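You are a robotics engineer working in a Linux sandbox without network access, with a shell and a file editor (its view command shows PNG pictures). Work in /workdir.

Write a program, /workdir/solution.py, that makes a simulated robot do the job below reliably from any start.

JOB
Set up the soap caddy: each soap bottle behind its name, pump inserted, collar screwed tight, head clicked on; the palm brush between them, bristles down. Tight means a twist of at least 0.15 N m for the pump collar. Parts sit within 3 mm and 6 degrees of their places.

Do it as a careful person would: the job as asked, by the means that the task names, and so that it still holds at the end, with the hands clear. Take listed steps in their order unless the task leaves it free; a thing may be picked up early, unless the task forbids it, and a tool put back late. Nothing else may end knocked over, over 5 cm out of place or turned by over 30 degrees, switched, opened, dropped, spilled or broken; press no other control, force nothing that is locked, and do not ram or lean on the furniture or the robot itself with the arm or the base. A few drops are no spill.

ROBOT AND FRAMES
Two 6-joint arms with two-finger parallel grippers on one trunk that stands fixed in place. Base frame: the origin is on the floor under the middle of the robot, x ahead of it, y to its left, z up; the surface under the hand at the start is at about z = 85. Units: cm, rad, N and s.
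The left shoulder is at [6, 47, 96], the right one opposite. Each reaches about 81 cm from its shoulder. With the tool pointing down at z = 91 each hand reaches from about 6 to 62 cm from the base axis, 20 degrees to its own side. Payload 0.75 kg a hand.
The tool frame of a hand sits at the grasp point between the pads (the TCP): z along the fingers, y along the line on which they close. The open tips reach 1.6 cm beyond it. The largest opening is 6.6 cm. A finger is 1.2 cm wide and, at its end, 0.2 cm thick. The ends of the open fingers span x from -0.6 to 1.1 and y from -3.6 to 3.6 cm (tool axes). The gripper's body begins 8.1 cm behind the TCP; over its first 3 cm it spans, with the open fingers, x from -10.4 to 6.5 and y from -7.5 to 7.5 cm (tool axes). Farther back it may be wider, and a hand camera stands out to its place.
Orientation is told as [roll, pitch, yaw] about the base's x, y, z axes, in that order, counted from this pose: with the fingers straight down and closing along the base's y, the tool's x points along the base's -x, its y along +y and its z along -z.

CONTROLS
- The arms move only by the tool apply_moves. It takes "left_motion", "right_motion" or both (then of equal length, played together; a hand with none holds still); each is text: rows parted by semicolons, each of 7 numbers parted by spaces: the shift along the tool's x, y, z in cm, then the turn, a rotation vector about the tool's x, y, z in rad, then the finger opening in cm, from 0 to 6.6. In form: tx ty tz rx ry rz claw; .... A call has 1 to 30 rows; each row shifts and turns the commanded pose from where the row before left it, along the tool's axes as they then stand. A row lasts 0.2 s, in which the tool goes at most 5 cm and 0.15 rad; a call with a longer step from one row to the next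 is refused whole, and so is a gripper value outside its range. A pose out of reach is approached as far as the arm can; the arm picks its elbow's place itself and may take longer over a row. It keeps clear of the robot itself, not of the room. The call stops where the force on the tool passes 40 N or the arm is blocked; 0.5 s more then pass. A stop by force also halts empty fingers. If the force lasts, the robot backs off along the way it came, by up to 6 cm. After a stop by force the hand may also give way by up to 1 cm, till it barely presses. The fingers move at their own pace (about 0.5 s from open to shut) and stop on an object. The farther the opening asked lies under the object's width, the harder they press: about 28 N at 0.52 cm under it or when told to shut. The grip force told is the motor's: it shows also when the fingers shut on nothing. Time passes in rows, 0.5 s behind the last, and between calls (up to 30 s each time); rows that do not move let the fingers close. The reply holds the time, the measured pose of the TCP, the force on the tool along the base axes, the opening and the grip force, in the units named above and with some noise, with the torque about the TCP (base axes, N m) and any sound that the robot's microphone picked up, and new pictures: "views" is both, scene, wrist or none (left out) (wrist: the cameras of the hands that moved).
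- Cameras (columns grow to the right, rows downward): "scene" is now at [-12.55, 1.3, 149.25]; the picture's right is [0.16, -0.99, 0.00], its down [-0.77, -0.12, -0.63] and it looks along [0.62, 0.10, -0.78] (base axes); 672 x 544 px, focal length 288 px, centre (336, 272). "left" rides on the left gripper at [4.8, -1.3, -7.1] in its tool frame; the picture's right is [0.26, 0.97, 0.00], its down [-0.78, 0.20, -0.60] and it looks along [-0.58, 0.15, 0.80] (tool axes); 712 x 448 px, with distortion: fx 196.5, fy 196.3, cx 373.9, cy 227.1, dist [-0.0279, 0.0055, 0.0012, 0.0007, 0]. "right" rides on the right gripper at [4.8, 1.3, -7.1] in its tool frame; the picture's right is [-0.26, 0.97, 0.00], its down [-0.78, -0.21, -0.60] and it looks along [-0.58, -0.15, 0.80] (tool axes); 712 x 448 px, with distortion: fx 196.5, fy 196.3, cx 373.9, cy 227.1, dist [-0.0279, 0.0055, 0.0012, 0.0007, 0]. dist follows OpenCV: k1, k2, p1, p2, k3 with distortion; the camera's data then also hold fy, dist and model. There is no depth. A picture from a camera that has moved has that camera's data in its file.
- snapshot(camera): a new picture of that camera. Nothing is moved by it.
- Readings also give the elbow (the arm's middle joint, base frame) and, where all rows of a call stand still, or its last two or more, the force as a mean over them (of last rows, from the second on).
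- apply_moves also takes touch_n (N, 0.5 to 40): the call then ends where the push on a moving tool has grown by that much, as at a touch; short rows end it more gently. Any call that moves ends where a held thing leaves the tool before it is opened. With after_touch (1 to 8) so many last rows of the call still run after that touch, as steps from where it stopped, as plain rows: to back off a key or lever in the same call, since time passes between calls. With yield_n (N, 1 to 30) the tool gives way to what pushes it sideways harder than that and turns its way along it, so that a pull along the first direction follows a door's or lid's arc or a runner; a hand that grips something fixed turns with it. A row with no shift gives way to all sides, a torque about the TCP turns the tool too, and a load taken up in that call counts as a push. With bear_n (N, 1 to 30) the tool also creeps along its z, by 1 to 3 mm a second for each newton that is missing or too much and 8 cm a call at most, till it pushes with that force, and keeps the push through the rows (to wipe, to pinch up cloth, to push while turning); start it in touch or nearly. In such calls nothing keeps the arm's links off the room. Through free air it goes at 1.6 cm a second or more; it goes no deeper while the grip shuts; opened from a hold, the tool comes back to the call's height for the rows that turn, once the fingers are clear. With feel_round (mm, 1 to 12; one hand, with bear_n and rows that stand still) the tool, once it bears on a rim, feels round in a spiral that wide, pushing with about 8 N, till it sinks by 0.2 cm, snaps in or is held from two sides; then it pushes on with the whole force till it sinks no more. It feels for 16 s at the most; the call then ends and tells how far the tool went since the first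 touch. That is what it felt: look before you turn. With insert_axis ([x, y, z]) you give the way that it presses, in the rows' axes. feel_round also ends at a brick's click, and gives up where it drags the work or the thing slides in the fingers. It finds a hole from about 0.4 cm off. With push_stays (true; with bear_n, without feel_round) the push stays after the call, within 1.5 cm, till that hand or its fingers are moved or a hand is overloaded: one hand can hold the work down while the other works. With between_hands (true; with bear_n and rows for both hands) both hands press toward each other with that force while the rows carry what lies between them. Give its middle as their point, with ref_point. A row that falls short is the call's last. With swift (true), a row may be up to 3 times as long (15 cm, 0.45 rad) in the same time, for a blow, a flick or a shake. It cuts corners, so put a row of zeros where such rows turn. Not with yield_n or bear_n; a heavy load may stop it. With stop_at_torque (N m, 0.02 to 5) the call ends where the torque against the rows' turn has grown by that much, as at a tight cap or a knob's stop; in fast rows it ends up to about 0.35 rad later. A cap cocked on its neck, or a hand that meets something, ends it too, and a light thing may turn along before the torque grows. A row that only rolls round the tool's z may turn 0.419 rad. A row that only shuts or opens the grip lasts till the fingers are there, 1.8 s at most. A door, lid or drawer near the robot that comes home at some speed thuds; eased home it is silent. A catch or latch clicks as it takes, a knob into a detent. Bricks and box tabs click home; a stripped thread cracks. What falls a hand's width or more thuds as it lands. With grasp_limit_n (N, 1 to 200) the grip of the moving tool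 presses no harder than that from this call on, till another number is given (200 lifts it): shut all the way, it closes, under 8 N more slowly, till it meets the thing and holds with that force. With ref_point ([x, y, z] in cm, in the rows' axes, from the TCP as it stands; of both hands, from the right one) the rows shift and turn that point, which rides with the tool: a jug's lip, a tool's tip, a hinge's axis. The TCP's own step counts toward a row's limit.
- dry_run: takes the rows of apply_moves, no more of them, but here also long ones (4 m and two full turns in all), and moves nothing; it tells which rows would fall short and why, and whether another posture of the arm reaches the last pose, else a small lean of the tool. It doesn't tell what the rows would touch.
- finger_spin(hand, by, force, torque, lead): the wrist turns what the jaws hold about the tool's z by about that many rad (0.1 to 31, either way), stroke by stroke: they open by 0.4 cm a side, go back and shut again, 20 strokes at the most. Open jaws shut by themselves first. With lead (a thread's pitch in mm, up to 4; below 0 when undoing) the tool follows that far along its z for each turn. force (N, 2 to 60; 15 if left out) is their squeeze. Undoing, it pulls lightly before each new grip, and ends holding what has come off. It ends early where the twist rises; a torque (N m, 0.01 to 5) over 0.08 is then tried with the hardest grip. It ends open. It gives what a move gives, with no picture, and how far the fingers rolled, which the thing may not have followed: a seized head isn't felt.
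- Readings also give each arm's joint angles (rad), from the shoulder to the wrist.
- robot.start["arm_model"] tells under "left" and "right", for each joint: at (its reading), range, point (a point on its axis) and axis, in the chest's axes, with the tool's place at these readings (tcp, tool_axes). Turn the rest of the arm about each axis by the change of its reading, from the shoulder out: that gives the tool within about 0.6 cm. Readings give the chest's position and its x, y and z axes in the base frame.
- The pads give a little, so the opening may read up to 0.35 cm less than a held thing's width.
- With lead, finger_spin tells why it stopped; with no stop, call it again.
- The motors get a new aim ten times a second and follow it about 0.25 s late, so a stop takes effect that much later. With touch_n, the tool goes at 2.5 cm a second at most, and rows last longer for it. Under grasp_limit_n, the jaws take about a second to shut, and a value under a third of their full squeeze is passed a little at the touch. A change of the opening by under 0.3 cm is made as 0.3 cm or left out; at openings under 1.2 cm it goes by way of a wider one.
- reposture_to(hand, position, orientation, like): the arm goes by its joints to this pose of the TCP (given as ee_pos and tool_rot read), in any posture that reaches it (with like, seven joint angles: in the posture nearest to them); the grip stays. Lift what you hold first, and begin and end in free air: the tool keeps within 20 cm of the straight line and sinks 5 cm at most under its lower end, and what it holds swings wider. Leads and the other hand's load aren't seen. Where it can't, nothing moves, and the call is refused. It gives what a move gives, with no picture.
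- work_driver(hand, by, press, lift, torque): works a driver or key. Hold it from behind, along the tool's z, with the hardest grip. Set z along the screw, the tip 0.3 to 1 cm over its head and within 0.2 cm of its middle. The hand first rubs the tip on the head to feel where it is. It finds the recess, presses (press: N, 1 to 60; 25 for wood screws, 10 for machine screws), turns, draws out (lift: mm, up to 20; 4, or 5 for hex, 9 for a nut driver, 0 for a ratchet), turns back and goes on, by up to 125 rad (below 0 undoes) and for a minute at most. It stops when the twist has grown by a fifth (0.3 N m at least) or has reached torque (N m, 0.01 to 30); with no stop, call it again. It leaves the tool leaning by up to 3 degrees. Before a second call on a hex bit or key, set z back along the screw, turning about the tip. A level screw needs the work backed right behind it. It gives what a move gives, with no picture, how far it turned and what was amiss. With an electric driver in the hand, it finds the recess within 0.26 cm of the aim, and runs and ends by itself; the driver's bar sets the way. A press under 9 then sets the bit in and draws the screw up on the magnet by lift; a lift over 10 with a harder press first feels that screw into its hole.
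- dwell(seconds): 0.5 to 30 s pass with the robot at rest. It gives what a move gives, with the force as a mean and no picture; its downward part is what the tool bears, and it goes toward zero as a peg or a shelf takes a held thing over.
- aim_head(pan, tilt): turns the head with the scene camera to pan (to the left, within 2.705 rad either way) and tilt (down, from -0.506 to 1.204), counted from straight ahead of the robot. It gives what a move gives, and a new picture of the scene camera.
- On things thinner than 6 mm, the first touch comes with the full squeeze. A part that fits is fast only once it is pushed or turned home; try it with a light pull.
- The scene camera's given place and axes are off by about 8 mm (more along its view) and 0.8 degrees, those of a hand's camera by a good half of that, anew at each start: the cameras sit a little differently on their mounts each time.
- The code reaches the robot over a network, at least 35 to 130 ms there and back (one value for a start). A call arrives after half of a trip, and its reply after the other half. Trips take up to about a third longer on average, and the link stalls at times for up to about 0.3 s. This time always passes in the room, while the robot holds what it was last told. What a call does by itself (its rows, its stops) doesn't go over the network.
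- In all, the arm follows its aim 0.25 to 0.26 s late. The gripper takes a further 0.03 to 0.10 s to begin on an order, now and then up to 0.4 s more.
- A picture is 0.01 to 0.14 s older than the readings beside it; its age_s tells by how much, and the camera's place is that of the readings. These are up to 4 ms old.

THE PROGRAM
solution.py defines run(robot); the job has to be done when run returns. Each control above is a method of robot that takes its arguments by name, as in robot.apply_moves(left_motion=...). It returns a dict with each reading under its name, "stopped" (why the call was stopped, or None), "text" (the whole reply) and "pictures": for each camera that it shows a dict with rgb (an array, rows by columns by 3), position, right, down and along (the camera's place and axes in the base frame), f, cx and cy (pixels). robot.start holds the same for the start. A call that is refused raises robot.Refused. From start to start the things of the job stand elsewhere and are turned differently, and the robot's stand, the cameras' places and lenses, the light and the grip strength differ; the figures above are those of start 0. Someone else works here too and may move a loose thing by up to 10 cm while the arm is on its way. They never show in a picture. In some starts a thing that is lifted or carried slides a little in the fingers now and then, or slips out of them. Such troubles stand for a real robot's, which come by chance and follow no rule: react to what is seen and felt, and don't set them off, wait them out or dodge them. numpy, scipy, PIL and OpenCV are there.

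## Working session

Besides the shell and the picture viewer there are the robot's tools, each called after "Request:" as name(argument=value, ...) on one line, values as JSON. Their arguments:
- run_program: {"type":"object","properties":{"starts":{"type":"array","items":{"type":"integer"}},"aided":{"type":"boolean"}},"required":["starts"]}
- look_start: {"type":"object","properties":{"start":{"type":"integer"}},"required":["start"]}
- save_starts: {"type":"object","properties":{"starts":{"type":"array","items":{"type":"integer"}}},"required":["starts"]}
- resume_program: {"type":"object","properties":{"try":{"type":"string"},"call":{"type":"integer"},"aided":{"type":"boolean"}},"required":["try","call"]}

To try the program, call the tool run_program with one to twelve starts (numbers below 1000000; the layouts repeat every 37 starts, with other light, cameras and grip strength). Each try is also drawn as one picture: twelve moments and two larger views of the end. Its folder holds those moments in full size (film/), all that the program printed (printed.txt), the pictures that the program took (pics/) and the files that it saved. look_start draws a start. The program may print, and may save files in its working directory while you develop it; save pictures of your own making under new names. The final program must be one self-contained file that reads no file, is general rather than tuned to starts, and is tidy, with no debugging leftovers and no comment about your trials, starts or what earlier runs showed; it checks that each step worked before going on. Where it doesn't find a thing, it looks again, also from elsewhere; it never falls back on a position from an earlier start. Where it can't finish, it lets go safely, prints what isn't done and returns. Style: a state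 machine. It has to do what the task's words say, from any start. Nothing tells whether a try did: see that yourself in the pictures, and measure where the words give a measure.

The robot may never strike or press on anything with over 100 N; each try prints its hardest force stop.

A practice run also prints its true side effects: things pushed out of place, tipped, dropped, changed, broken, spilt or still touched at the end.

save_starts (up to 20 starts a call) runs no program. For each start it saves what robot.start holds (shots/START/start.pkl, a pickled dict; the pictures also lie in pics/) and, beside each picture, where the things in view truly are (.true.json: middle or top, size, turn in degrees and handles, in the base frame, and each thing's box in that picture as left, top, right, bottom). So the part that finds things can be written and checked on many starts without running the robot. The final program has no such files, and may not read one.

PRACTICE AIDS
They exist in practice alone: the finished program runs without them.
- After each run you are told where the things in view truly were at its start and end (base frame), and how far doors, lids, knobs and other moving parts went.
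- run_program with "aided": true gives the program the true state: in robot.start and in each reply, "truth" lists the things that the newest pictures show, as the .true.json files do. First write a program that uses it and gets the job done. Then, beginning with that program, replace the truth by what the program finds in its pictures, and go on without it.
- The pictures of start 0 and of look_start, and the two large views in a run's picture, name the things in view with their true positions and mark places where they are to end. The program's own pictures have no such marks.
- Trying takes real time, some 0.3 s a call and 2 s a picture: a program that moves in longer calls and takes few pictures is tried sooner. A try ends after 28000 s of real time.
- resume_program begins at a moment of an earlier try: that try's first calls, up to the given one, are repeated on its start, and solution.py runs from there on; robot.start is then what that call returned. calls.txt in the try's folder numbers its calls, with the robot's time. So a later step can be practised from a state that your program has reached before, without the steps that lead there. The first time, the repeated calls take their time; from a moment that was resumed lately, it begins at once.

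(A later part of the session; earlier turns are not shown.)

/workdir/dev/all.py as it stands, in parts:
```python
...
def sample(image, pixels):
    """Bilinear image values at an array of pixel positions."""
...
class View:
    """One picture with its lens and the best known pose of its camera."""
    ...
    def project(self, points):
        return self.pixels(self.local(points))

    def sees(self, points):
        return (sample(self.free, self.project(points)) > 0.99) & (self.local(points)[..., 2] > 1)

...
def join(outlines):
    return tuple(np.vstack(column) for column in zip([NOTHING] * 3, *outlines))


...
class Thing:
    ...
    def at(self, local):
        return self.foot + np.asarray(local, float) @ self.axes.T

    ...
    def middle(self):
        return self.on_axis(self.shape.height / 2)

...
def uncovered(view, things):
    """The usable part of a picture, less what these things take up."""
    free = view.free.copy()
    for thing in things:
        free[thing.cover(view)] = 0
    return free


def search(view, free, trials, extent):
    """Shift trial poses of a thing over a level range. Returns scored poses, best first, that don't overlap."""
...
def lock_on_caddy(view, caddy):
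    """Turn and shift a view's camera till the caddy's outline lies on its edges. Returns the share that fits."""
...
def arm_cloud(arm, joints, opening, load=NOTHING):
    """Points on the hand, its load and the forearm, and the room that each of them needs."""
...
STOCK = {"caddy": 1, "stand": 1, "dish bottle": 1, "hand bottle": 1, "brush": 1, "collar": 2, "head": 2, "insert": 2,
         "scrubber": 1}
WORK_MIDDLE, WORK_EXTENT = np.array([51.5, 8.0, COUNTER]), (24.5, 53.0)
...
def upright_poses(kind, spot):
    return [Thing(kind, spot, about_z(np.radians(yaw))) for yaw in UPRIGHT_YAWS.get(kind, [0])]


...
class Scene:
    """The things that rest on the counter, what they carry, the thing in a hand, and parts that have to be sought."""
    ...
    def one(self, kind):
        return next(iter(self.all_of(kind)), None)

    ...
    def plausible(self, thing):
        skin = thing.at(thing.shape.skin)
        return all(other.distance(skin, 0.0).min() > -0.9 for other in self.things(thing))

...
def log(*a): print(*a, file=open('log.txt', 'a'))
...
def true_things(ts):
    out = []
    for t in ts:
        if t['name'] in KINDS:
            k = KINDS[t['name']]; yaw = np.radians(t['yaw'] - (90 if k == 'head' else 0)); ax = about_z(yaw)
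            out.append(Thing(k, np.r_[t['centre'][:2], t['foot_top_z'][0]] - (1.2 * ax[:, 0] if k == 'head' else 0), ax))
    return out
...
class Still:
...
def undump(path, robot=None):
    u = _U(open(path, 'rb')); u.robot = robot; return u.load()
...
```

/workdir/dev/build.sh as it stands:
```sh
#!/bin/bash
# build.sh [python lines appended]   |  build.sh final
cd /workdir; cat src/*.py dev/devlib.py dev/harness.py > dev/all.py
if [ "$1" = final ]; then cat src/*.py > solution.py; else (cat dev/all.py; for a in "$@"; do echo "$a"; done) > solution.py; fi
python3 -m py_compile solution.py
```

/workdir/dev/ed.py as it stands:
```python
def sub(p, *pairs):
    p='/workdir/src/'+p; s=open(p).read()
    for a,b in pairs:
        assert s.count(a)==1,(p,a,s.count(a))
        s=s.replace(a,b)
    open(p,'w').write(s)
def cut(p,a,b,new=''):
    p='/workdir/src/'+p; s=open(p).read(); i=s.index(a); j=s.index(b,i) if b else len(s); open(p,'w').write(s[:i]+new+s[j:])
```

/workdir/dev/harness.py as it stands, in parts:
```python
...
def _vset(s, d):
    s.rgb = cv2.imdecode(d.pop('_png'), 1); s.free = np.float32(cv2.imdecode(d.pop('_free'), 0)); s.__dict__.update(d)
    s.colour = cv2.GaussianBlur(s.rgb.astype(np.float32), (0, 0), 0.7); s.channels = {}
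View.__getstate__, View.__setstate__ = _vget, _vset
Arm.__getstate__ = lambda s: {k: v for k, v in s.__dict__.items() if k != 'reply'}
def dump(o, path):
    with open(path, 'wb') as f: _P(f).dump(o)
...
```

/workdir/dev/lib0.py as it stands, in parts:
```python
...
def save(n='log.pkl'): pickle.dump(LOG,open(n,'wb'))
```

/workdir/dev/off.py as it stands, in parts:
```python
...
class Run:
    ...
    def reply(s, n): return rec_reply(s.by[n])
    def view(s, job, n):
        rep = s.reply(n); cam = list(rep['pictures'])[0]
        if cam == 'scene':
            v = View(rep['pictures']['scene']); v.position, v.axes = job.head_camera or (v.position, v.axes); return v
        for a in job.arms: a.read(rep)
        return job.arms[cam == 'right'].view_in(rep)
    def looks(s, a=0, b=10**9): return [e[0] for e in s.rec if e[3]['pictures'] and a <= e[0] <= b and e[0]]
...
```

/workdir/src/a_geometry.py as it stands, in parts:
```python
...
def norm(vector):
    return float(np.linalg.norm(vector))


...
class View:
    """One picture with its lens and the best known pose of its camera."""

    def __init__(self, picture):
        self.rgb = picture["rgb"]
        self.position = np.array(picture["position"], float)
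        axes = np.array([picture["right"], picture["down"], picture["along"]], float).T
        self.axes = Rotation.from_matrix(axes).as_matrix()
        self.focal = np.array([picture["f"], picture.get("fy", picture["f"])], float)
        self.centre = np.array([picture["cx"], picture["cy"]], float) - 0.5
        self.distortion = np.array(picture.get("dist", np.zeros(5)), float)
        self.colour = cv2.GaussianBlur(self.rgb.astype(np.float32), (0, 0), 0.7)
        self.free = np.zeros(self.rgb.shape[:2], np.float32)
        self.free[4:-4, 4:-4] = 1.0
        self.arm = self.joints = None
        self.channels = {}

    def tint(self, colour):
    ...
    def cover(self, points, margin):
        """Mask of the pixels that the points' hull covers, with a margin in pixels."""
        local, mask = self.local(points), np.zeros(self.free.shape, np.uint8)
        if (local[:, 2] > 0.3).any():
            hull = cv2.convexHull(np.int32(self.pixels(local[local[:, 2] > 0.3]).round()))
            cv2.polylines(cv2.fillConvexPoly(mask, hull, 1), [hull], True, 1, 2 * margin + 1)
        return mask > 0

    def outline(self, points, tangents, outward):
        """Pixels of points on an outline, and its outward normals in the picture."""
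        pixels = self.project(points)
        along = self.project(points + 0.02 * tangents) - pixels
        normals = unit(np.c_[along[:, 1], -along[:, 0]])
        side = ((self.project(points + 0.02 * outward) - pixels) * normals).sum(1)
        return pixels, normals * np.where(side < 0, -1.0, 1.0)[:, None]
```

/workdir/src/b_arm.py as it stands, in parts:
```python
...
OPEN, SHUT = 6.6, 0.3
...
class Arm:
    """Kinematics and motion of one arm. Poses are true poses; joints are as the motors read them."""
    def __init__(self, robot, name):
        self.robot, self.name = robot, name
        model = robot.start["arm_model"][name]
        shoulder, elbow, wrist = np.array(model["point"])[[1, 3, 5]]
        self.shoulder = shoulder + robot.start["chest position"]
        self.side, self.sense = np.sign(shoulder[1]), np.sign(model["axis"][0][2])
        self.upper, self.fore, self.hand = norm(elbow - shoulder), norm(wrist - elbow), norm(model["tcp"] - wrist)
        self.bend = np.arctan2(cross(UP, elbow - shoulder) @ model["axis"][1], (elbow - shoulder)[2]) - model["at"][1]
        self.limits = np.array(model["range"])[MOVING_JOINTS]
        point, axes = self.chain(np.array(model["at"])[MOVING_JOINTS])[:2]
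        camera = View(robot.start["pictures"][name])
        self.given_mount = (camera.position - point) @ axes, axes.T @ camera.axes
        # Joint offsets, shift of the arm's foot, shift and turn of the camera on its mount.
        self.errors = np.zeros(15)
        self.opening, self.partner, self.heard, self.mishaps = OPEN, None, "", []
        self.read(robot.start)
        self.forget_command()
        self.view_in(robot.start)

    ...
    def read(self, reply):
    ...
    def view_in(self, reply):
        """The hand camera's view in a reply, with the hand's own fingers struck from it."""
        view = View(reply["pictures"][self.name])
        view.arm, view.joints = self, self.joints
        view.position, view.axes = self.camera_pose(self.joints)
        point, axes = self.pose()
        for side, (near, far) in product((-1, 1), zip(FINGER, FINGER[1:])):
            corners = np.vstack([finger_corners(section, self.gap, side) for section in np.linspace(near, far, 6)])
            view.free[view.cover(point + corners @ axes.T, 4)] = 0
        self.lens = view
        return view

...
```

Request:
save_starts(starts=[139,140,141,142,143,144,145,146,147,148,149,150,151,152,153,154,155,156,157,158])

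```text
shots/139: start.pkl, pics/000_scene.true.json, pics/000_right.true.json, pics/000_left.true.json
shots/140: start.pkl, pics/000_scene.true.json, pics/000_right.true.json, pics/000_left.true.json
shots/141: start.pkl, pics/000_scene.true.json, pics/000_right.true.json, pics/000_left.true.json
shots/142: start.pkl, pics/000_scene.true.json, pics/000_right.true.json, pics/000_left.true.json
shots/143: start.pkl, pics/000_scene.true.json, pics/000_right.true.json, pics/000_left.true.json
shots/144: start.pkl, pics/000_scene.true.json, pics/000_right.true.json, pics/000_left.true.json
shots/145: start.pkl, pics/000_scene.true.json, pics/000_right.true.json, pics/000_left.true.json
shots/146: start.pkl, pics/000_scene.true.json, pics/000_right.true.json, pics/000_left.true.json
shots/147: start.pkl, pics/000_scene.true.json, pics/000_right.true.json, pics/000_left.true.json
shots/148: start.pkl, pics/000_scene.true.json, pics/000_right.true.json, pics/000_left.true.json
shots/149: start.pkl, pics/000_scene.true.json, pics/000_right.true.json, pics/000_left.true.json
shots/150: start.pkl, pics/000_scene.true.json, pics/000_right.true.json, pics/000_left.true.json
shots/151: start.pkl, pics/000_scene.true.json, pics/000_right.true.json, pics/000_left.true.json
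shots/152: start.pkl, pics/000_scene.true.json, pics/000_right.true.json, pics/000_left.true.json
shots/153: start.pkl, pics/000_scene.true.json, pics/000_right.true.json, pics/000_left.true.json
shots/154: start.pkl, pics/000_scene.true.json, pics/000_right.true.json, pics/000_left.true.json
shots/155: start.pkl, pics/000_scene.true.json, pics/000_right.true.json, pics/000_left.true.json
shots/156: start.pkl, pics/000_scene.true.json, pics/000_right.true.json, pics/000_left.true.json
shots/157: start.pkl, pics/000_scene.true.json, pics/000_right.true.json, pics/000_left.true.json
shots/158: start.pkl, pics/000_scene.true.json, pics/000_right.true.json, pics/000_left.true.json
```

Request:
save_starts(starts=[159,160,161,162,163,164,165,166,167,168,169,170,171,172,173,174,175,176,177,178])

```text
shots/159: start.pkl, pics/000_scene.true.json, pics/000_right.true.json, pics/000_left.true.json
shots/160: start.pkl, pics/000_scene.true.json, pics/000_right.true.json, pics/000_left.true.json
shots/161: start.pkl, pics/000_scene.true.json, pics/000_right.true.json, pics/000_left.true.json
shots/162: start.pkl, pics/000_scene.true.json, pics/000_right.true.json, pics/000_left.true.json
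shots/163: start.pkl, pics/000_scene.true.json, pics/000_right.true.json, pics/000_left.true.json
shots/164: start.pkl, pics/000_scene.true.json, pics/000_right.true.json, pics/000_left.true.json
shots/165: start.pkl, pics/000_scene.true.json, pics/000_right.true.json, pics/000_left.true.json
shots/166: start.pkl, pics/000_scene.true.json, pics/000_right.true.json, pics/000_left.true.json
shots/167: start.pkl, pics/000_scene.true.json, pics/000_right.true.json, pics/000_left.true.json
shots/168: start.pkl, pics/000_scene.true.json, pics/000_right.true.json, pics/000_left.true.json
shots/169: start.pkl, pics/000_scene.true.json, pics/000_right.true.json, pics/000_left.true.json
shots/170: start.pkl, pics/000_scene.true.json, pics/000_right.true.json, pics/000_left.true.json
shots/171: start.pkl, pics/000_scene.true.json, pics/000_right.true.json, pics/000_left.true.json
shots/172: start.pkl, pics/000_scene.true.json, pics/000_right.true.json, pics/000_left.true.json
shots/173: start.pkl, pics/000_scene.true.json, pics/000_right.true.json, pics/000_left.true.json
shots/174: start.pkl, pics/000_scene.true.json, pics/000_right.true.json, pics/000_left.true.json
shots/175: start.pkl, pics/000_scene.true.json, pics/000_right.true.json, pics/000_left.true.json
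shots/176: start.pkl, pics/000_scene.true.json, pics/000_right.true.json, pics/000_left.true.json
shots/177: start.pkl, pics/000_scene.true.json, pics/000_right.true.json, pics/000_left.true.json
shots/178: start.pkl, pics/000_scene.true.json, pics/000_right.true.json, pics/000_left.true.json
```

Request:
save_starts(starts=[179,180,181,182,183,184,185,186,187,188,189,190,191,192,193,194,195,196,197,198])

```text
shots/179: start.pkl, pics/000_scene.true.json, pics/000_right.true.json, pics/000_left.true.json
shots/180: start.pkl, pics/000_scene.true.json, pics/000_right.true.json, pics/000_left.true.json
shots/181: start.pkl, pics/000_scene.true.json, pics/000_right.true.json, pics/000_left.true.json
shots/182: start.pkl, pics/000_scene.true.json, pics/000_right.true.json, pics/000_left.true.json
shots/183: start.pkl, pics/000_scene.true.json, pics/000_right.true.json, pics/000_left.true.json
shots/184: start.pkl, pics/000_scene.true.json, pics/000_right.true.json, pics/000_left.true.json
shots/185: start.pkl, pics/000_scene.true.json, pics/000_right.true.json, pics/000_left.true.json
shots/186: start.pkl, pics/000_scene.true.json, pics/000_right.true.json, pics/000_left.true.json
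shots/187: start.pkl, pics/000_scene.true.json, pics/000_right.true.json, pics/000_left.true.json
shots/188: start.pkl, pics/000_scene.true.json, pics/000_right.true.json, pics/000_left.true.json
shots/189: start.pkl, pics/000_scene.true.json, pics/000_right.true.json, pics/000_left.true.json
shots/190: start.pkl, pics/000_scene.true.json, pics/000_right.true.json, pics/000_left.true.json
shots/191: start.pkl, pics/000_scene.true.json, pics/000_right.true.json, pics/000_left.true.json
shots/192: start.pkl, pics/000_scene.true.json, pics/000_right.true.json, pics/000_left.true.json
shots/193: start.pkl, pics/000_scene.true.json, pics/000_right.true.json, pics/000_left.true.json
shots/194: start.pkl, pics/000_scene.true.json, pics/000_right.true.json, pics/000_left.true.json
shots/195: start.pkl, pics/000_scene.true.json, pics/000_right.true.json, pics/000_left.true.json
shots/196: start.pkl, pics/000_scene.true.json, pics/000_right.true.json, pics/000_left.true.json
shots/197: start.pkl, pics/000_scene.true.json, pics/000_right.true.json, pics/000_left.true.json
shots/198: start.pkl, pics/000_scene.true.json, pics/000_right.true.json, pics/000_left.true.json
```

Request:
save_starts(starts=[199,200,201,202,203,204,205,206,207,208,209,210,211,212,213,214,215,216,217,218])

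```text
shots/199: start.pkl, pics/000_scene.true.json, pics/000_right.true.json, pics/000_left.true.json
shots/200: start.pkl, pics/000_scene.true.json, pics/000_right.true.json, pics/000_left.true.json
shots/201: start.pkl, pics/000_scene.true.json, pics/000_right.true.json, pics/000_left.true.json
shots/202: start.pkl, pics/000_scene.true.json, pics/000_right.true.json, pics/000_left.true.json
shots/203: start.pkl, pics/000_scene.true.json, pics/000_right.true.json, pics/000_left.true.json
shots/204: start.pkl, pics/000_scene.true.json, pics/000_right.true.json, pics/000_left.true.json
shots/205: start.pkl, pics/000_scene.true.json, pics/000_right.true.json, pics/000_left.true.json
shots/206: start.pkl, pics/000_scene.true.json, pics/000_right.true.json, pics/000_left.true.json
shots/207: start.pkl, pics/000_scene.true.json, pics/000_right.true.json, pics/000_left.true.json
shots/208: start.pkl, pics/000_scene.true.json, pics/000_right.true.json, pics/000_left.true.json
shots/209: start.pkl, pics/000_scene.true.json, pics/000_right.true.json, pics/000_left.true.json
shots/210: start.pkl, pics/000_scene.true.json, pics/000_right.true.json, pics/000_left.true.json
shots/211: start.pkl, pics/000_scene.true.json, pics/000_right.true.json, pics/000_left.true.json
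shots/212: start.pkl, pics/000_scene.true.json, pics/000_right.true.json, pics/000_left.true.json
shots/213: start.pkl, pics/000_scene.true.json, pics/000_right.true.json, pics/000_left.true.json
shots/214: start.pkl, pics/000_scene.true.json, pics/000_right.true.json, pics/000_left.true.json
shots/215: start.pkl, pics/000_scene.true.json, pics/000_right.true.json, pics/000_left.true.json
shots/216: start.pkl, pics/000_scene.true.json, pics/000_right.true.json, pics/000_left.true.json
shots/217: start.pkl, pics/000_scene.true.json, pics/000_right.true.json, pics/000_left.true.json
shots/218: start.pkl, pics/000_scene.true.json, pics/000_right.true.json, pics/000_left.true.json
```

```bash
cd /workdir/dev && cat > z1.py <<'E'
# brightness, cast, sharpness and grain of each start's cameras
from off import *
import json, os
def shot(k):
    st=pickle.load(open(f'/workdir/shots/{k}/start.pkl','rb'))
    return st,{c:json.load(open(f'/workdir/shots/{k}/pics/000_{c}.true.json')) for c in ('scene','left','right')}
KS=sorted(map(int,os.listdir('/workdir/shots')))
if __name__=='__main__':
    rows=[]
    for k in KS:
        st,tr=shot(k); row=[k]
        for c in ('scene','left','right'):
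            v=View(st['pictures'][c]); T=tr[c]; T=T['things'] if isinstance(T,dict) and 'things' in T else T
            b=[t['box'] for t in T if t['name']=='soap caddy']
            g=v.rgb.astype(np.float32)[...,1]; noise=np.median(np.abs(g-cv2.medianBlur(g,3))[g<80].clip(.01)) ; hp=(g-cv2.GaussianBlur(g,(0,0),1.5)); noise=1.48*np.median(np.abs(hp))
            col=[np.nan]*3
            if b:
                l,t,r,bt=np.int32(b[0]); px=v.colour[max(t,0):bt,max(l,0):r].reshape(-1,3)
                if len(px)>200:
                    px=px[px.min(1)>=np.percentile(px.min(1),80)]; m=np.median(px,0); col=[m[1],*np.log((m[[0,2]]+4)/(m[1]+4))]
            row+=col+[noise,v.rgb.mean(),np.percentile(v.colour[...,1],97)]
        rows.append(row)
    R=np.array(rows); np.save('z1.npy',R)
    for i,c in enumerate(('scene','left','right')):
        print(c)
        for jn,name in enumerate(('caddy G','r/g','b/g','noise','mean','p97')):
            x=R[:,1+6*i+jn]; print('  %-8s'%name,np.nanpercentile(x,[0,2,10,50,90,98,100]).round(2),'first37',np.nanpercentile(x[:37],[0,100]).round(2),'extremes',R[np.argsort(np.nan_to_num(x,nan=np.nanmedian(x)))[[0,1,2,-3,-2,-1]],0].astype(int))
    print(R[R[:,0]==52].round(2)); print(np.ma.corrcoef(np.ma.masked_invalid(R[:,[1,5,7,11,13,17,2,8,14]].T)).round(2))
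E
head -c 400 ../shots/100/pics/000_scene.true.json; echo; python3 z1.py
```

```text
{"time_s": 0.0, "things": [{"name": "soap caddy", "centre": [50.1, -0.7, 86.5], "size": [22.0, 7.0, 3.0], "yaw": -98.0, "tilt": 0, "foot_top_z": [85.0, 88.0], "box": [285, 233, 357, 258]}, {"name": "dish soap bottle", "centre": [42.7, 27.7, 90.8], "size": [5.2, 5.2, 11.6], "yaw": -107.0, "tilt": 0, "foot_top_z": [85.0, 96.6], "box": [209, 241, 237, 278]}, {"name": "pump insert", "centre": [49.5, -Traceback (most recent call last):
  File "/workdir/dev/z1.py", line 14, in <module>
    b=[t['box'] for t in T if t['name']=='soap caddy']
       ~^^^^^^^
KeyError: 'box'
```

```bash
cd /workdir/dev && sed -i "s/if t\['name'\]=='soap caddy'\]/if t['name']=='soap caddy' and 'box' in t]/" z1.py && python3 z1.py
```

```text
scene
  caddy G  [166.14 167.68 189.25 216.7  239.42 252.28 254.35] first37 [178.11 254.35] extremes [199 189 164 133 167  17]
  r/g      [-0.03 -0.01  0.01  0.04  0.08  0.1   0.13] first37 [-0.02  0.13] extremes [113 180 214 160 215  26]
  b/g      [-0.17 -0.15 -0.13 -0.09 -0.05 -0.03 -0.  ] first37 [-0.15 -0.03] extremes [152 153  21  17 195 133]
  noise    [0.92 1.   1.07 1.62 2.63 2.77 3.05] first37 [1.   2.69] extremes [189  23  17 139 110 183]
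  mean     [ 66.57  80.08  91.37 109.58 126.87 132.37 156.07] first37 [ 80.01 156.07] extremes [ 52 189 123  17   6  14]
  p97      [157.65 176.7  194.5  220.23 248.09 254.72 254.98] first37 [185.62 254.98] extremes [ 52 189 203   6  14  17]
left
  caddy G  [152.29 180.01 204.66 232.68 254.3  254.62 254.76] first37 [152.29 254.68] extremes [ 16 124 198   5 136 175]
  r/g      [-0.06 -0.04 -0.    0.02  0.06  0.08  0.12] first37 [-0.04  0.12] extremes [140   4   0 164  14  28]
  b/g      [-0.16 -0.15 -0.11 -0.06 -0.01  0.01  0.03] first37 [-0.16  0.02] extremes [152  21  28 119   4 140]
  noise    [1.02 1.04 1.15 1.54 2.51 2.81 2.94] first37 [1.03 2.85] extremes [177  18  19   3 159 185]
  mean     [ 63.39  68.32  77.92  87.9  101.41 111.   115.83] first37 [ 77.72 109.67] extremes [207 168 205 112 136 114]
  p97      [170.32 189.3  195.25 220.94 252.99 254.61 254.89] first37 [193.38 254.36] extremes [207 176 184 172 136 114]
right
  caddy G  [ 38.38  49.47 113.8  185.97 233.22 253.71 254.46] first37 [ 51.54 253.52] extremes [123 146 205 181 101 167]
  r/g      [-0.08 -0.05 -0.01  0.04  0.09  0.14  0.16] first37 [-0.08  0.15] extremes [  0  20  10  15  23 187]
  b/g      [-0.16 -0.15 -0.13 -0.09 -0.04 -0.01  0.  ] first37 [-0.14 -0.01] extremes [190 179 151 202 131 195]
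  noise    [0.83 0.9  0.99 1.51 2.23 2.63 2.67] first37 [0.91 2.67] extremes [111 187 120 110  22   2]
  mean     [ 63.44  72.23  77.47  93.46 110.01 127.62 161.95] first37 [ 63.44 161.95] extremes [  8 123 198 121  13  28]
  p97      [148.68 161.14 178.4  202.89 233.2  254.57 254.78] first37 [151.53 254.78] extremes [102   8 213 119 181  28]
[[ 52.   171.5    0.02  -0.07   1.97  66.57 157.65 246.14   0.02  -0.05   1.54  86.54 211.24 129.76   0.02  -0.1    1.86  77.59 180.73]]
[[1.0 0.52 0.4 0.42 0.15 0.27 -0.37 -0.34 -0.02]
 [0.52 1.0 0.04 0.4 0.16 0.39 -0.14 0.02 -0.05]
 [0.4 0.04 1.0 0.62 0.13 0.05 -0.08 -0.46 -0.07]
 [0.42 0.4 0.62 1.0 0.27 0.42 -0.26 -0.32 -0.15]
 [0.15 0.16 0.13 0.27 1.0 0.31 -0.02 -0.04 -0.04]
 [0.27 0.39 0.05 0.42 0.31 1.0 -0.18 0.08 -0.11]
 [-0.37 -0.14 -0.08 -0.26 -0.02 -0.18 1.0 0.32 0.23]
 [-0.34 0.02 -0.46 -0.32 -0.04 0.08 0.32 1.0 0.28]
 [-0.02 -0.05 -0.07 -0.15 -0.04 -0.11 0.23 0.28 1.0]]
```

```bash
cd /workdir/dev && cat > z2.py <<'E'
from off import *
for s in (46,49,55):
    r=Run(31,s); k,f=[x for x in r.jobs if 'READ_NAMES' in x[1]][0]; j=undump(f)[0]; c=j.scene.one('caddy'); out=[]
    for v in j.name_views+[r.view(j,n) for n in r.looks(k-1,k+200) if 'scene' in r.by[n][3]['pictures']][:4]:
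        p=c.at([[x,y,2.95] for x in (-10.6,-4,4,10.6) for y in (-3,3)]); p=p[v.sees(p)]
        out.append('%s %3.0f/%3.0f/%3.0f'%(v.arm.name[0] if v.arm else 'S',np.median(sample(v.colour,v.project(p))[:,1]),v.rgb.mean(),np.percentile(v.colour[...,1],97)))
    print(s,' | '.join(out))
E
python3 z2.py
```

```text
46 l 185/ 92/217 | l 163/ 83/191 | l 201/ 69/195 | l 212/107/218 | l 205/ 80/196 | l 195/ 87/191 | l 218/ 72/192 | l 226/ 69/201 | l 174/ 88/195 | r 212/ 90/214 | r 197/ 86/208 | r 207/ 99/234 | r 195/ 77/188 | r 211/ 83/190 | r 171/ 73/187 | r 207/ 65/177 | r 201/ 89/214 | r 222/ 80/205 | S 236/109/222 | S 236/109/222 | S 223/108/221 | S 223/109/222
49 l 244/103/247 | l 247/ 93/249 | l 216/109/221 | l 236/117/243 | l 238/ 73/235 | l 227/ 90/229 | l 215/ 99/232 | l 197/114/243 | l 230/ 87/216 | r 237/ 92/233 | r 211/ 86/210 | r 228/ 94/228 | r 217/ 95/221 | r 232/108/239 | r 224/ 92/225 | r 238/ 70/225 | r 207/ 84/213 | r 227/ 89/222 | S 241/128/254 | S 241/128/254 | S 233/128/254 | S 232/128/254
55 l 171/ 70/173 | l 175/ 59/172 | l 165/ 70/168 | l 172/ 71/164 | l 181/ 68/167 | l 172/ 46/151 | l 140/ 78/164 | l 158/ 72/167 | l 162/ 65/154 | r 252/110/254 | r 249/ 92/207 | r 254/ 95/243 | r 254/ 84/205 | r 254/108/251 | r 226/ 92/214 | r 233/107/247 | r 254/ 96/253 | r 250/ 98/239 | S 230/107/220 | S 230/107/220 | S 223/107/219 | S 224/107/219
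```

```bash
cd /workdir && cat > dev/e3.py <<'E'
import sys; sys.path.insert(0,'/workdir/dev')
from ed import *
sub('a_geometry.py',
('''    """One picture with its lens and the best known pose of its camera."""

    def __init__(self, picture):
        self.rgb = picture["rgb"]
''','''    """One picture with its lens and the best known pose of its camera.

    Its brightness is evened out by how bright white is in it and in the camera's earlier pictures."""

    def __init__(self, picture, whites=()):
        self.rgb = picture["rgb"]
        self.white = np.percentile(self.rgb[::3, ::3, 1], 97)
        self.gain = np.float32(min(220 / np.median([*whites, self.white]), 1.6))
'''),
('''cv2.GaussianBlur(self.rgb.astype(np.float32), (0, 0), 0.7)''','''cv2.GaussianBlur(self.rgb * self.gain, (0, 0), 0.7)'''))
sub('b_arm.py',
('''        self.opening, self.partner, self.heard, self.mishaps = OPEN, None, "", []
''','''        self.opening, self.partner, self.heard, self.mishaps, self.whites = OPEN, None, "", [], []
'''),
('''        view = View(reply["pictures"][self.name])
        view.arm''','''        view = View(reply["pictures"][self.name], self.whites[:10])
        self.whites.append(view.white)
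        view.arm'''))
s=open('/workdir/dev/harness.py').read()
s=s.replace("s.colour = cv2.GaussianBlur(s.rgb.astype(np.float32), (0, 0), 0.7)","s.colour = cv2.GaussianBlur(s.rgb * d.get('gain', np.float32(1)), (0, 0), 0.7)")
s=s.replace("Arm.__getstate__ =","Arm.whites = None\ndef _aset(s, d): s.__dict__.update({'whites': [], **d})\nArm.__setstate__ = _aset\nArm.__getstate__ =")
open('/workdir/dev/harness.py','w').write(s)
E
python3 dev/e3.py; bash dev/build.sh; cd dev; cat > z3.py <<'E'
# discovery in the start pictures: z3.py part [raw]
from z1 import *
raw=len(sys.argv)>2
res={}
for k in KS[int(sys.argv[1])::2]:
    st,tr=shot(k); v=View(st['pictures']['scene'])
    if raw: v.colour/=v.gain
    W=true_things(tr['scene']['things']); caddy=[t for t in W if t.kind=='caddy']
    arms=[Arm(Still(st),n) for n in ('left','right')]
    for arm in arms:
        cloud,needs=arm_cloud(arm,arm.joints,arm.gap); v.free[v.cover(cloud[needs<1],3)|v.cover(cloud[needs>1],20)]=0
    out=[]
    if caddy:
        shown=lambda t: v.sees(t.outline(v)[0]).mean()
        f=search(v,np.ones_like(v.free),upright_poses('caddy',WORK_MIDDLE),WORK_EXTENT); c=caddy[0]
        out.append(('first',shown(c),max([s for s,p in f if norm(p.foot-c.foot)<3.5],default=0),max([s for s,p in f if norm(p.foot-c.foot)>14],default=0)))
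        if shown(c)>.8:
            share=lock_on_caddy(v,c); out.append(('lock',1,share,0)); order=list(STOCK)
            for kind in order[1:]:
                if kind=='insert': continue
                before=[t for t in W if order.index(t.kind)<order.index(kind) or (t.kind=='insert' and kind!='stand')]
                free=uncovered(v,before); f=search(v,free,upright_poses(kind,WORK_MIDDLE),WORK_EXTENT); mine=[t for t in W if t.kind==kind]
                sc=Scene(); sc.loose=before
                bad=max([s for s,p in f if all(norm(p.middle()-t.middle())>2.5 for t in mine) and sc.plausible(p)],default=0)
                for t in mine: out.append((kind,(sample(free,v.project(t.outline(v)[0]))>.5).mean(),max([s for s,p in f if norm(p.middle()-t.middle())<2.5],default=0),bad))
    res[k]=out
pickle.dump(res,open(f'z3_{sys.argv[1]}{"raw"*raw}.pkl','wb'))
E
cat > z4.py <<'E'
import pickle,sys,numpy as np
for tag in sys.argv[1:]:
    tag=tag.strip('-'); R={**pickle.load(open(f'z3_0{tag}.pkl','rb')),**pickle.load(open(f'z3_1{tag}.pkl','rb'))}; print('==',tag)
    for kind in ('first','lock','stand','dish bottle','hand bottle','brush','collar','head','scrubber'):
        E=[(e[2],e[3],k) for k,v in R.items() for e in v if e[0]==kind and e[1]>.95]
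        print('%-12s'%kind,len(E),'med %.2f'%np.median([e[0] for e in E]),'low',' '.join('%.2f(%d)'%(e[0],e[2]) for e in sorted(E)[:6]),'| false',' '.join('%.2f(%d)'%e for e in sorted({(e[3],k) for k,v in R.items() for e in v if e[0]==kind})[::-1][:5]))
E
export OMP_NUM_THREADS=1; (python3 z3.py 0; python3 z3.py 0 raw) & (python3 z3.py 1; python3 z3.py 1 raw); wait; python3 z4.py raw -
```

```text
== raw
first        36 med 0.68 low 0.57(52) 0.61(197) 0.61(149) 0.61(146) 0.62(109) 0.62(170) | false 0.51(203) 0.50(112) 0.50(12) 0.48(167) 0.47(114)
lock         71 med 0.99 low 0.80(17) 0.92(167) 0.92(133) 0.94(123) 0.94(103) 0.96(130) | false 0.00(218) 0.00(217) 0.00(216) 0.00(214) 0.00(213)
stand        17 med 0.76 low 0.71(23) 0.72(120) 0.74(36) 0.74(108) 0.75(187) 0.75(155) | false 0.43(113) 0.40(155) 0.39(4) 0.38(187) 0.38(147)
dish bottle  65 med 0.71 low 0.59(162) 0.60(192) 0.61(35) 0.62(149) 0.62(33) 0.63(119) | false 0.51(197) 0.49(207) 0.48(22) 0.47(34) 0.46(145)
hand bottle  29 med 0.65 low 0.51(52) 0.53(200) 0.54(109) 0.55(114) 0.55(100) 0.56(23) | false 0.46(123) 0.45(22) 0.45(128) 0.44(207) 0.43(133)
brush        25 med 0.72 low 0.52(17) 0.63(100) 0.64(4) 0.64(15) 0.64(36) 0.68(134) | false 0.40(182) 0.39(108) 0.36(159) 0.36(3) 0.35(145)
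collar       138 med 0.82 low 0.53(17) 0.56(124) 0.67(148) 0.67(167) 0.68(17) 0.71(147) | false 0.60(108) 0.58(197) 0.58(148) 0.58(17) 0.57(113)
head         119 med 0.84 low 0.64(52) 0.72(216) 0.73(17) 0.73(167) 0.75(23) 0.75(183) | false 0.70(119) 0.64(156) 0.63(100) 0.63(187) 0.62(109)
scrubber     0 med nan low  | false 0.43(146) 0.28(183) 0.27(207) 0.24(128) 0.21(216)
== 
first        36 med 0.68 low 0.61(146) 0.61(149) 0.62(197) 0.62(109) 0.62(133) 0.62(145) | false 0.46(166) 0.44(176) 0.44(35) 0.43(213) 0.43(193)
lock         71 med 0.99 low 0.76(17) 0.92(167) 0.92(133) 0.93(123) 0.94(103) 0.96(130) | false 0.00(218) 0.00(217) 0.00(216) 0.00(214) 0.00(213)
stand        17 med 0.76 low 0.70(23) 0.72(120) 0.73(33) 0.74(36) 0.74(108) 0.75(145) | false 0.43(113) 0.40(155) 0.39(4) 0.38(187) 0.37(33)
dish bottle  65 med 0.71 low 0.59(162) 0.61(192) 0.62(144) 0.62(35) 0.62(149) 0.64(23) | false 0.51(197) 0.49(207) 0.48(22) 0.47(145) 0.46(12)
hand bottle  29 med 0.64 low 0.53(200) 0.55(114) 0.55(109) 0.55(100) 0.56(52) 0.56(23) | false 0.46(123) 0.45(22) 0.45(128) 0.44(207) 0.43(133)
brush        25 med 0.73 low 0.53(17) 0.62(100) 0.64(4) 0.64(15) 0.64(36) 0.68(200) | false 0.41(182) 0.40(108) 0.35(145) 0.34(3) 0.33(34)
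collar       138 med 0.83 low 0.62(17) 0.71(139) 0.72(159) 0.72(182) 0.73(172) 0.73(147) | false 0.60(108) 0.59(113) 0.58(148) 0.58(197) 0.57(100)
head         119 med 0.84 low 0.72(216) 0.74(23) 0.76(167) 0.76(133) 0.76(133) 0.76(17) | false 0.68(119) 0.64(100) 0.63(187) 0.63(133) 0.62(216)
scrubber     0 med nan low  | false 0.43(146) 0.28(183) 0.27(207) 0.24(128) 0.21(216)
numpy/_core/fromnumeric.py:3860: RuntimeWarning: Mean of empty slice.
  return _methods._mean(a, axis=axis, dtype=dtype,
numpy/_core/_methods.py:144: RuntimeWarning: invalid value encountered in scalar divide
  ret = ret.dtype.type(ret / rcount)
```

```bash
cd /workdir; wc -l src/*.py; cat dev/build.sh; cat src/a_geometry.py
```

```text
   177 src/a_geometry.py
   251 src/b_arm.py
   369 src/c_things.py
   104 src/d_calib.py
   347 src/e_plan.py
   231 src/f_scene.py
   725 src/g_job.py
  2204 total
#!/bin/bash
# build.sh [python lines appended]   |  build.sh final
cd /workdir; cat src/*.py dev/devlib.py dev/harness.py > dev/all.py
if [ "$1" = final ]; then cat src/*.py > solution.py; else (cat dev/all.py; for a in "$@"; do echo "$a"; done) > solution.py; fi
python3 -m py_compile solution.py
from collections import Counter
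from contextlib import suppress
from copy import copy
from enum import Enum, auto
from functools import cache, partial
from itertools import product
from operator import itemgetter
from typing import NamedTuple

import cv2
import numpy as np
from scipy.spatial import cKDTree
from scipy.spatial.transform import Rotation

UP = np.array([0.0, 0.0, 1.0])
TOOL_DOWN = np.diag([-1.0, 1.0, -1.0])
COUNTER = 85.0
NOTHING = np.zeros((0, 3))
first_item = itemgetter(0)


# ---------------------------------------------------------------- geometry

def turn(vector):
    """Rotation matrix of a rotation vector."""
    return cv2.Rodrigues(np.array(vector, float))[0]


def turn_vector(matrix):
    return Rotation.from_matrix(matrix).as_rotvec()


def about(axis, angles):
    """Rotation matrices about one of the frame's axes."""
    matrices, a, b = np.zeros(np.shape(angles) + (3, 3)), (axis + 1) % 3, (axis + 2) % 3
    matrices[..., axis, axis] = 1
    matrices[..., a, a] = matrices[..., b, b] = np.cos(angles)
    matrices[..., b, a], matrices[..., a, b] = np.sin(angles), -np.sin(angles)
    return matrices


def about_y(angles):
    return about(1, angles)


def about_z(angles):
    return about(2, angles)


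def inverse(rotations):
    return np.swapaxes(rotations, -1, -2)


def leaning(heading, lean, roll=0.0):
    """Tool axes with the fingers leaning from straight down toward a heading."""
    return about_z(heading) @ about_y(-lean) @ TOOL_DOWN @ about_z(roll)


def unit(vector):
    return vector / (np.linalg.norm(vector, axis=-1, keepdims=True) + 1e-12)


def norm(vector):
    return float(np.linalg.norm(vector))


def ramp(value, zero, one):
    return np.clip((value - zero) / (one - zero), 0, 1)


def cross(a, b):
    a, b = np.asarray(a), np.asarray(b)
    return a[..., [1, 2, 0]] * b[..., [2, 0, 1]] - a[..., [2, 0, 1]] * b[..., [1, 2, 0]]


def sample(image, pixels):
    """Bilinear image values at an array of pixel positions."""
    flat = pixels.reshape(-1, 2).astype(np.float32)
    count = len(flat)
    grid = np.resize(flat, (count // 1024 + 1, 1024, 2))
    values = cv2.remap(image, grid[..., 0], grid[..., 1], cv2.INTER_LINEAR,
                       borderMode=cv2.BORDER_REPLICATE)
    return values.reshape((-1,) + image.shape[2:])[:count].reshape(pixels.shape[:-1] + image.shape[2:])


def slope_of(image, blur):
    """The gradient of a blurred image, scaled so that it gives the height of a step."""
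    soft = cv2.GaussianBlur(image, (0, 0), blur)
    return np.dstack([cv2.Sobel(soft, -1, 1, 0), cv2.Sobel(soft, -1, 0, 1)]) * np.float32(0.31 * np.hypot(blur, 0.9))


def doubled(x, y):
    """A direction with its angle doubled, so that it equals its opposite."""
    return np.stack([x * x - y * y, 2 * x * y], -1)


class View:
    """One picture with its lens and the best known pose of its camera.

    Its brightness is evened out by how bright white is in it and in the camera's earlier pictures."""

    def __init__(self, picture, whites=()):
        self.rgb = picture["rgb"]
        self.white = np.percentile(self.rgb[::3, ::3, 1], 97)
        self.gain = np.float32(min(220 / np.median([*whites, self.white]), 1.6))
        self.position = np.array(picture["position"], float)
        axes = np.array([picture["right"], picture["down"], picture["along"]], float).T
        self.axes = Rotation.from_matrix(axes).as_matrix()
        self.focal = np.array([picture["f"], picture.get("fy", picture["f"])], float)
        self.centre = np.array([picture["cx"], picture["cy"]], float) - 0.5
        self.distortion = np.array(picture.get("dist", np.zeros(5)), float)
        self.colour = cv2.GaussianBlur(self.rgb * self.gain, (0, 0), 0.7)
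        self.free = np.zeros(self.rgb.shape[:2], np.float32)
        self.free[4:-4, 4:-4] = 1.0
        self.arm = self.joints = None
        self.channels = {}

    def tint(self, colour):
        """The picture mixed into the one channel in which a colour stands out."""
        return self.kept(colour.mix, lambda: self.colour @ np.float32(colour.mix))

    def likeness(self, colour):
        """How much each pixel looks like a colour, from 0 to 1."""
        def work_out():
            red, green, blue = np.moveaxis(np.log(self.colour + 4), -1, 0)
            like = ramp(self.colour.max(-1), *colour.bright)
            for ratio, (least, most) in ((red - green, colour.red), (blue - green, colour.blue)):
                like *= ramp(np.maximum(least - ratio, ratio - most), 0.1, 0.0)
            return like
        return self.kept(colour, work_out)

    def grain(self, blur):
        """The doubled direction across the edge at each pixel; short where there is no clear edge."""
        def work_out():
            x, y = np.split(slope_of(self.colour, 0.7), 2, -1)
            return cv2.GaussianBlur(doubled(x, y).mean(-2) / ((x * x + y * y).mean(-1, keepdims=True) + 225), (0, 0), blur)
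        return self.kept(blur, work_out)

    def kept(self, key, work_out):
        if key not in self.channels:
            self.channels[key] = work_out()
        return self.channels[key]

    def local(self, points):
        return (np.asarray(points, float) - self.position) @ self.axes

    def pixels(self, local):
        depth = np.maximum(local[..., 2], 0.3)
        x, y = np.clip(local[..., 0] / depth, -3, 3), np.clip(local[..., 1] / depth, -3, 3)
        k1, k2, p1, p2, k3 = self.distortion
        r2 = x * x + y * y
        gain = 1 + r2 * (k1 + r2 * (k2 + r2 * k3))
        u = x * gain + 2 * p1 * x * y + p2 * (r2 + 2 * x * x)
        v = y * gain + p1 * (r2 + 2 * y * y) + 2 * p2 * x * y
        return np.stack([u, v], -1) * self.focal + self.centre

    def project(self, points):
        return self.pixels(self.local(points))

    def sees(self, points):
        return (sample(self.free, self.project(points)) > 0.99) & (self.local(points)[..., 2] > 1)

    def cover(self, points, margin):
        """Mask of the pixels that the points' hull covers, with a margin in pixels."""
        local, mask = self.local(points), np.zeros(self.free.shape, np.uint8)
        if (local[:, 2] > 0.3).any():
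            hull = cv2.convexHull(np.int32(self.pixels(local[local[:, 2] > 0.3]).round()))
            cv2.polylines(cv2.fillConvexPoly(mask, hull, 1), [hull], True, 1, 2 * margin + 1)
        return mask > 0

    def outline(self, points, tangents, outward):
        """Pixels of points on an outline, and its outward normals in the picture."""
        pixels = self.project(points)
        along = self.project(points + 0.02 * tangents) - pixels
        normals = unit(np.c_[along[:, 1], -along[:, 0]])
        side = ((self.project(points + 0.02 * outward) - pixels) * normals).sum(1)
        return pixels, normals * np.where(side < 0, -1.0, 1.0)[:, None]
```

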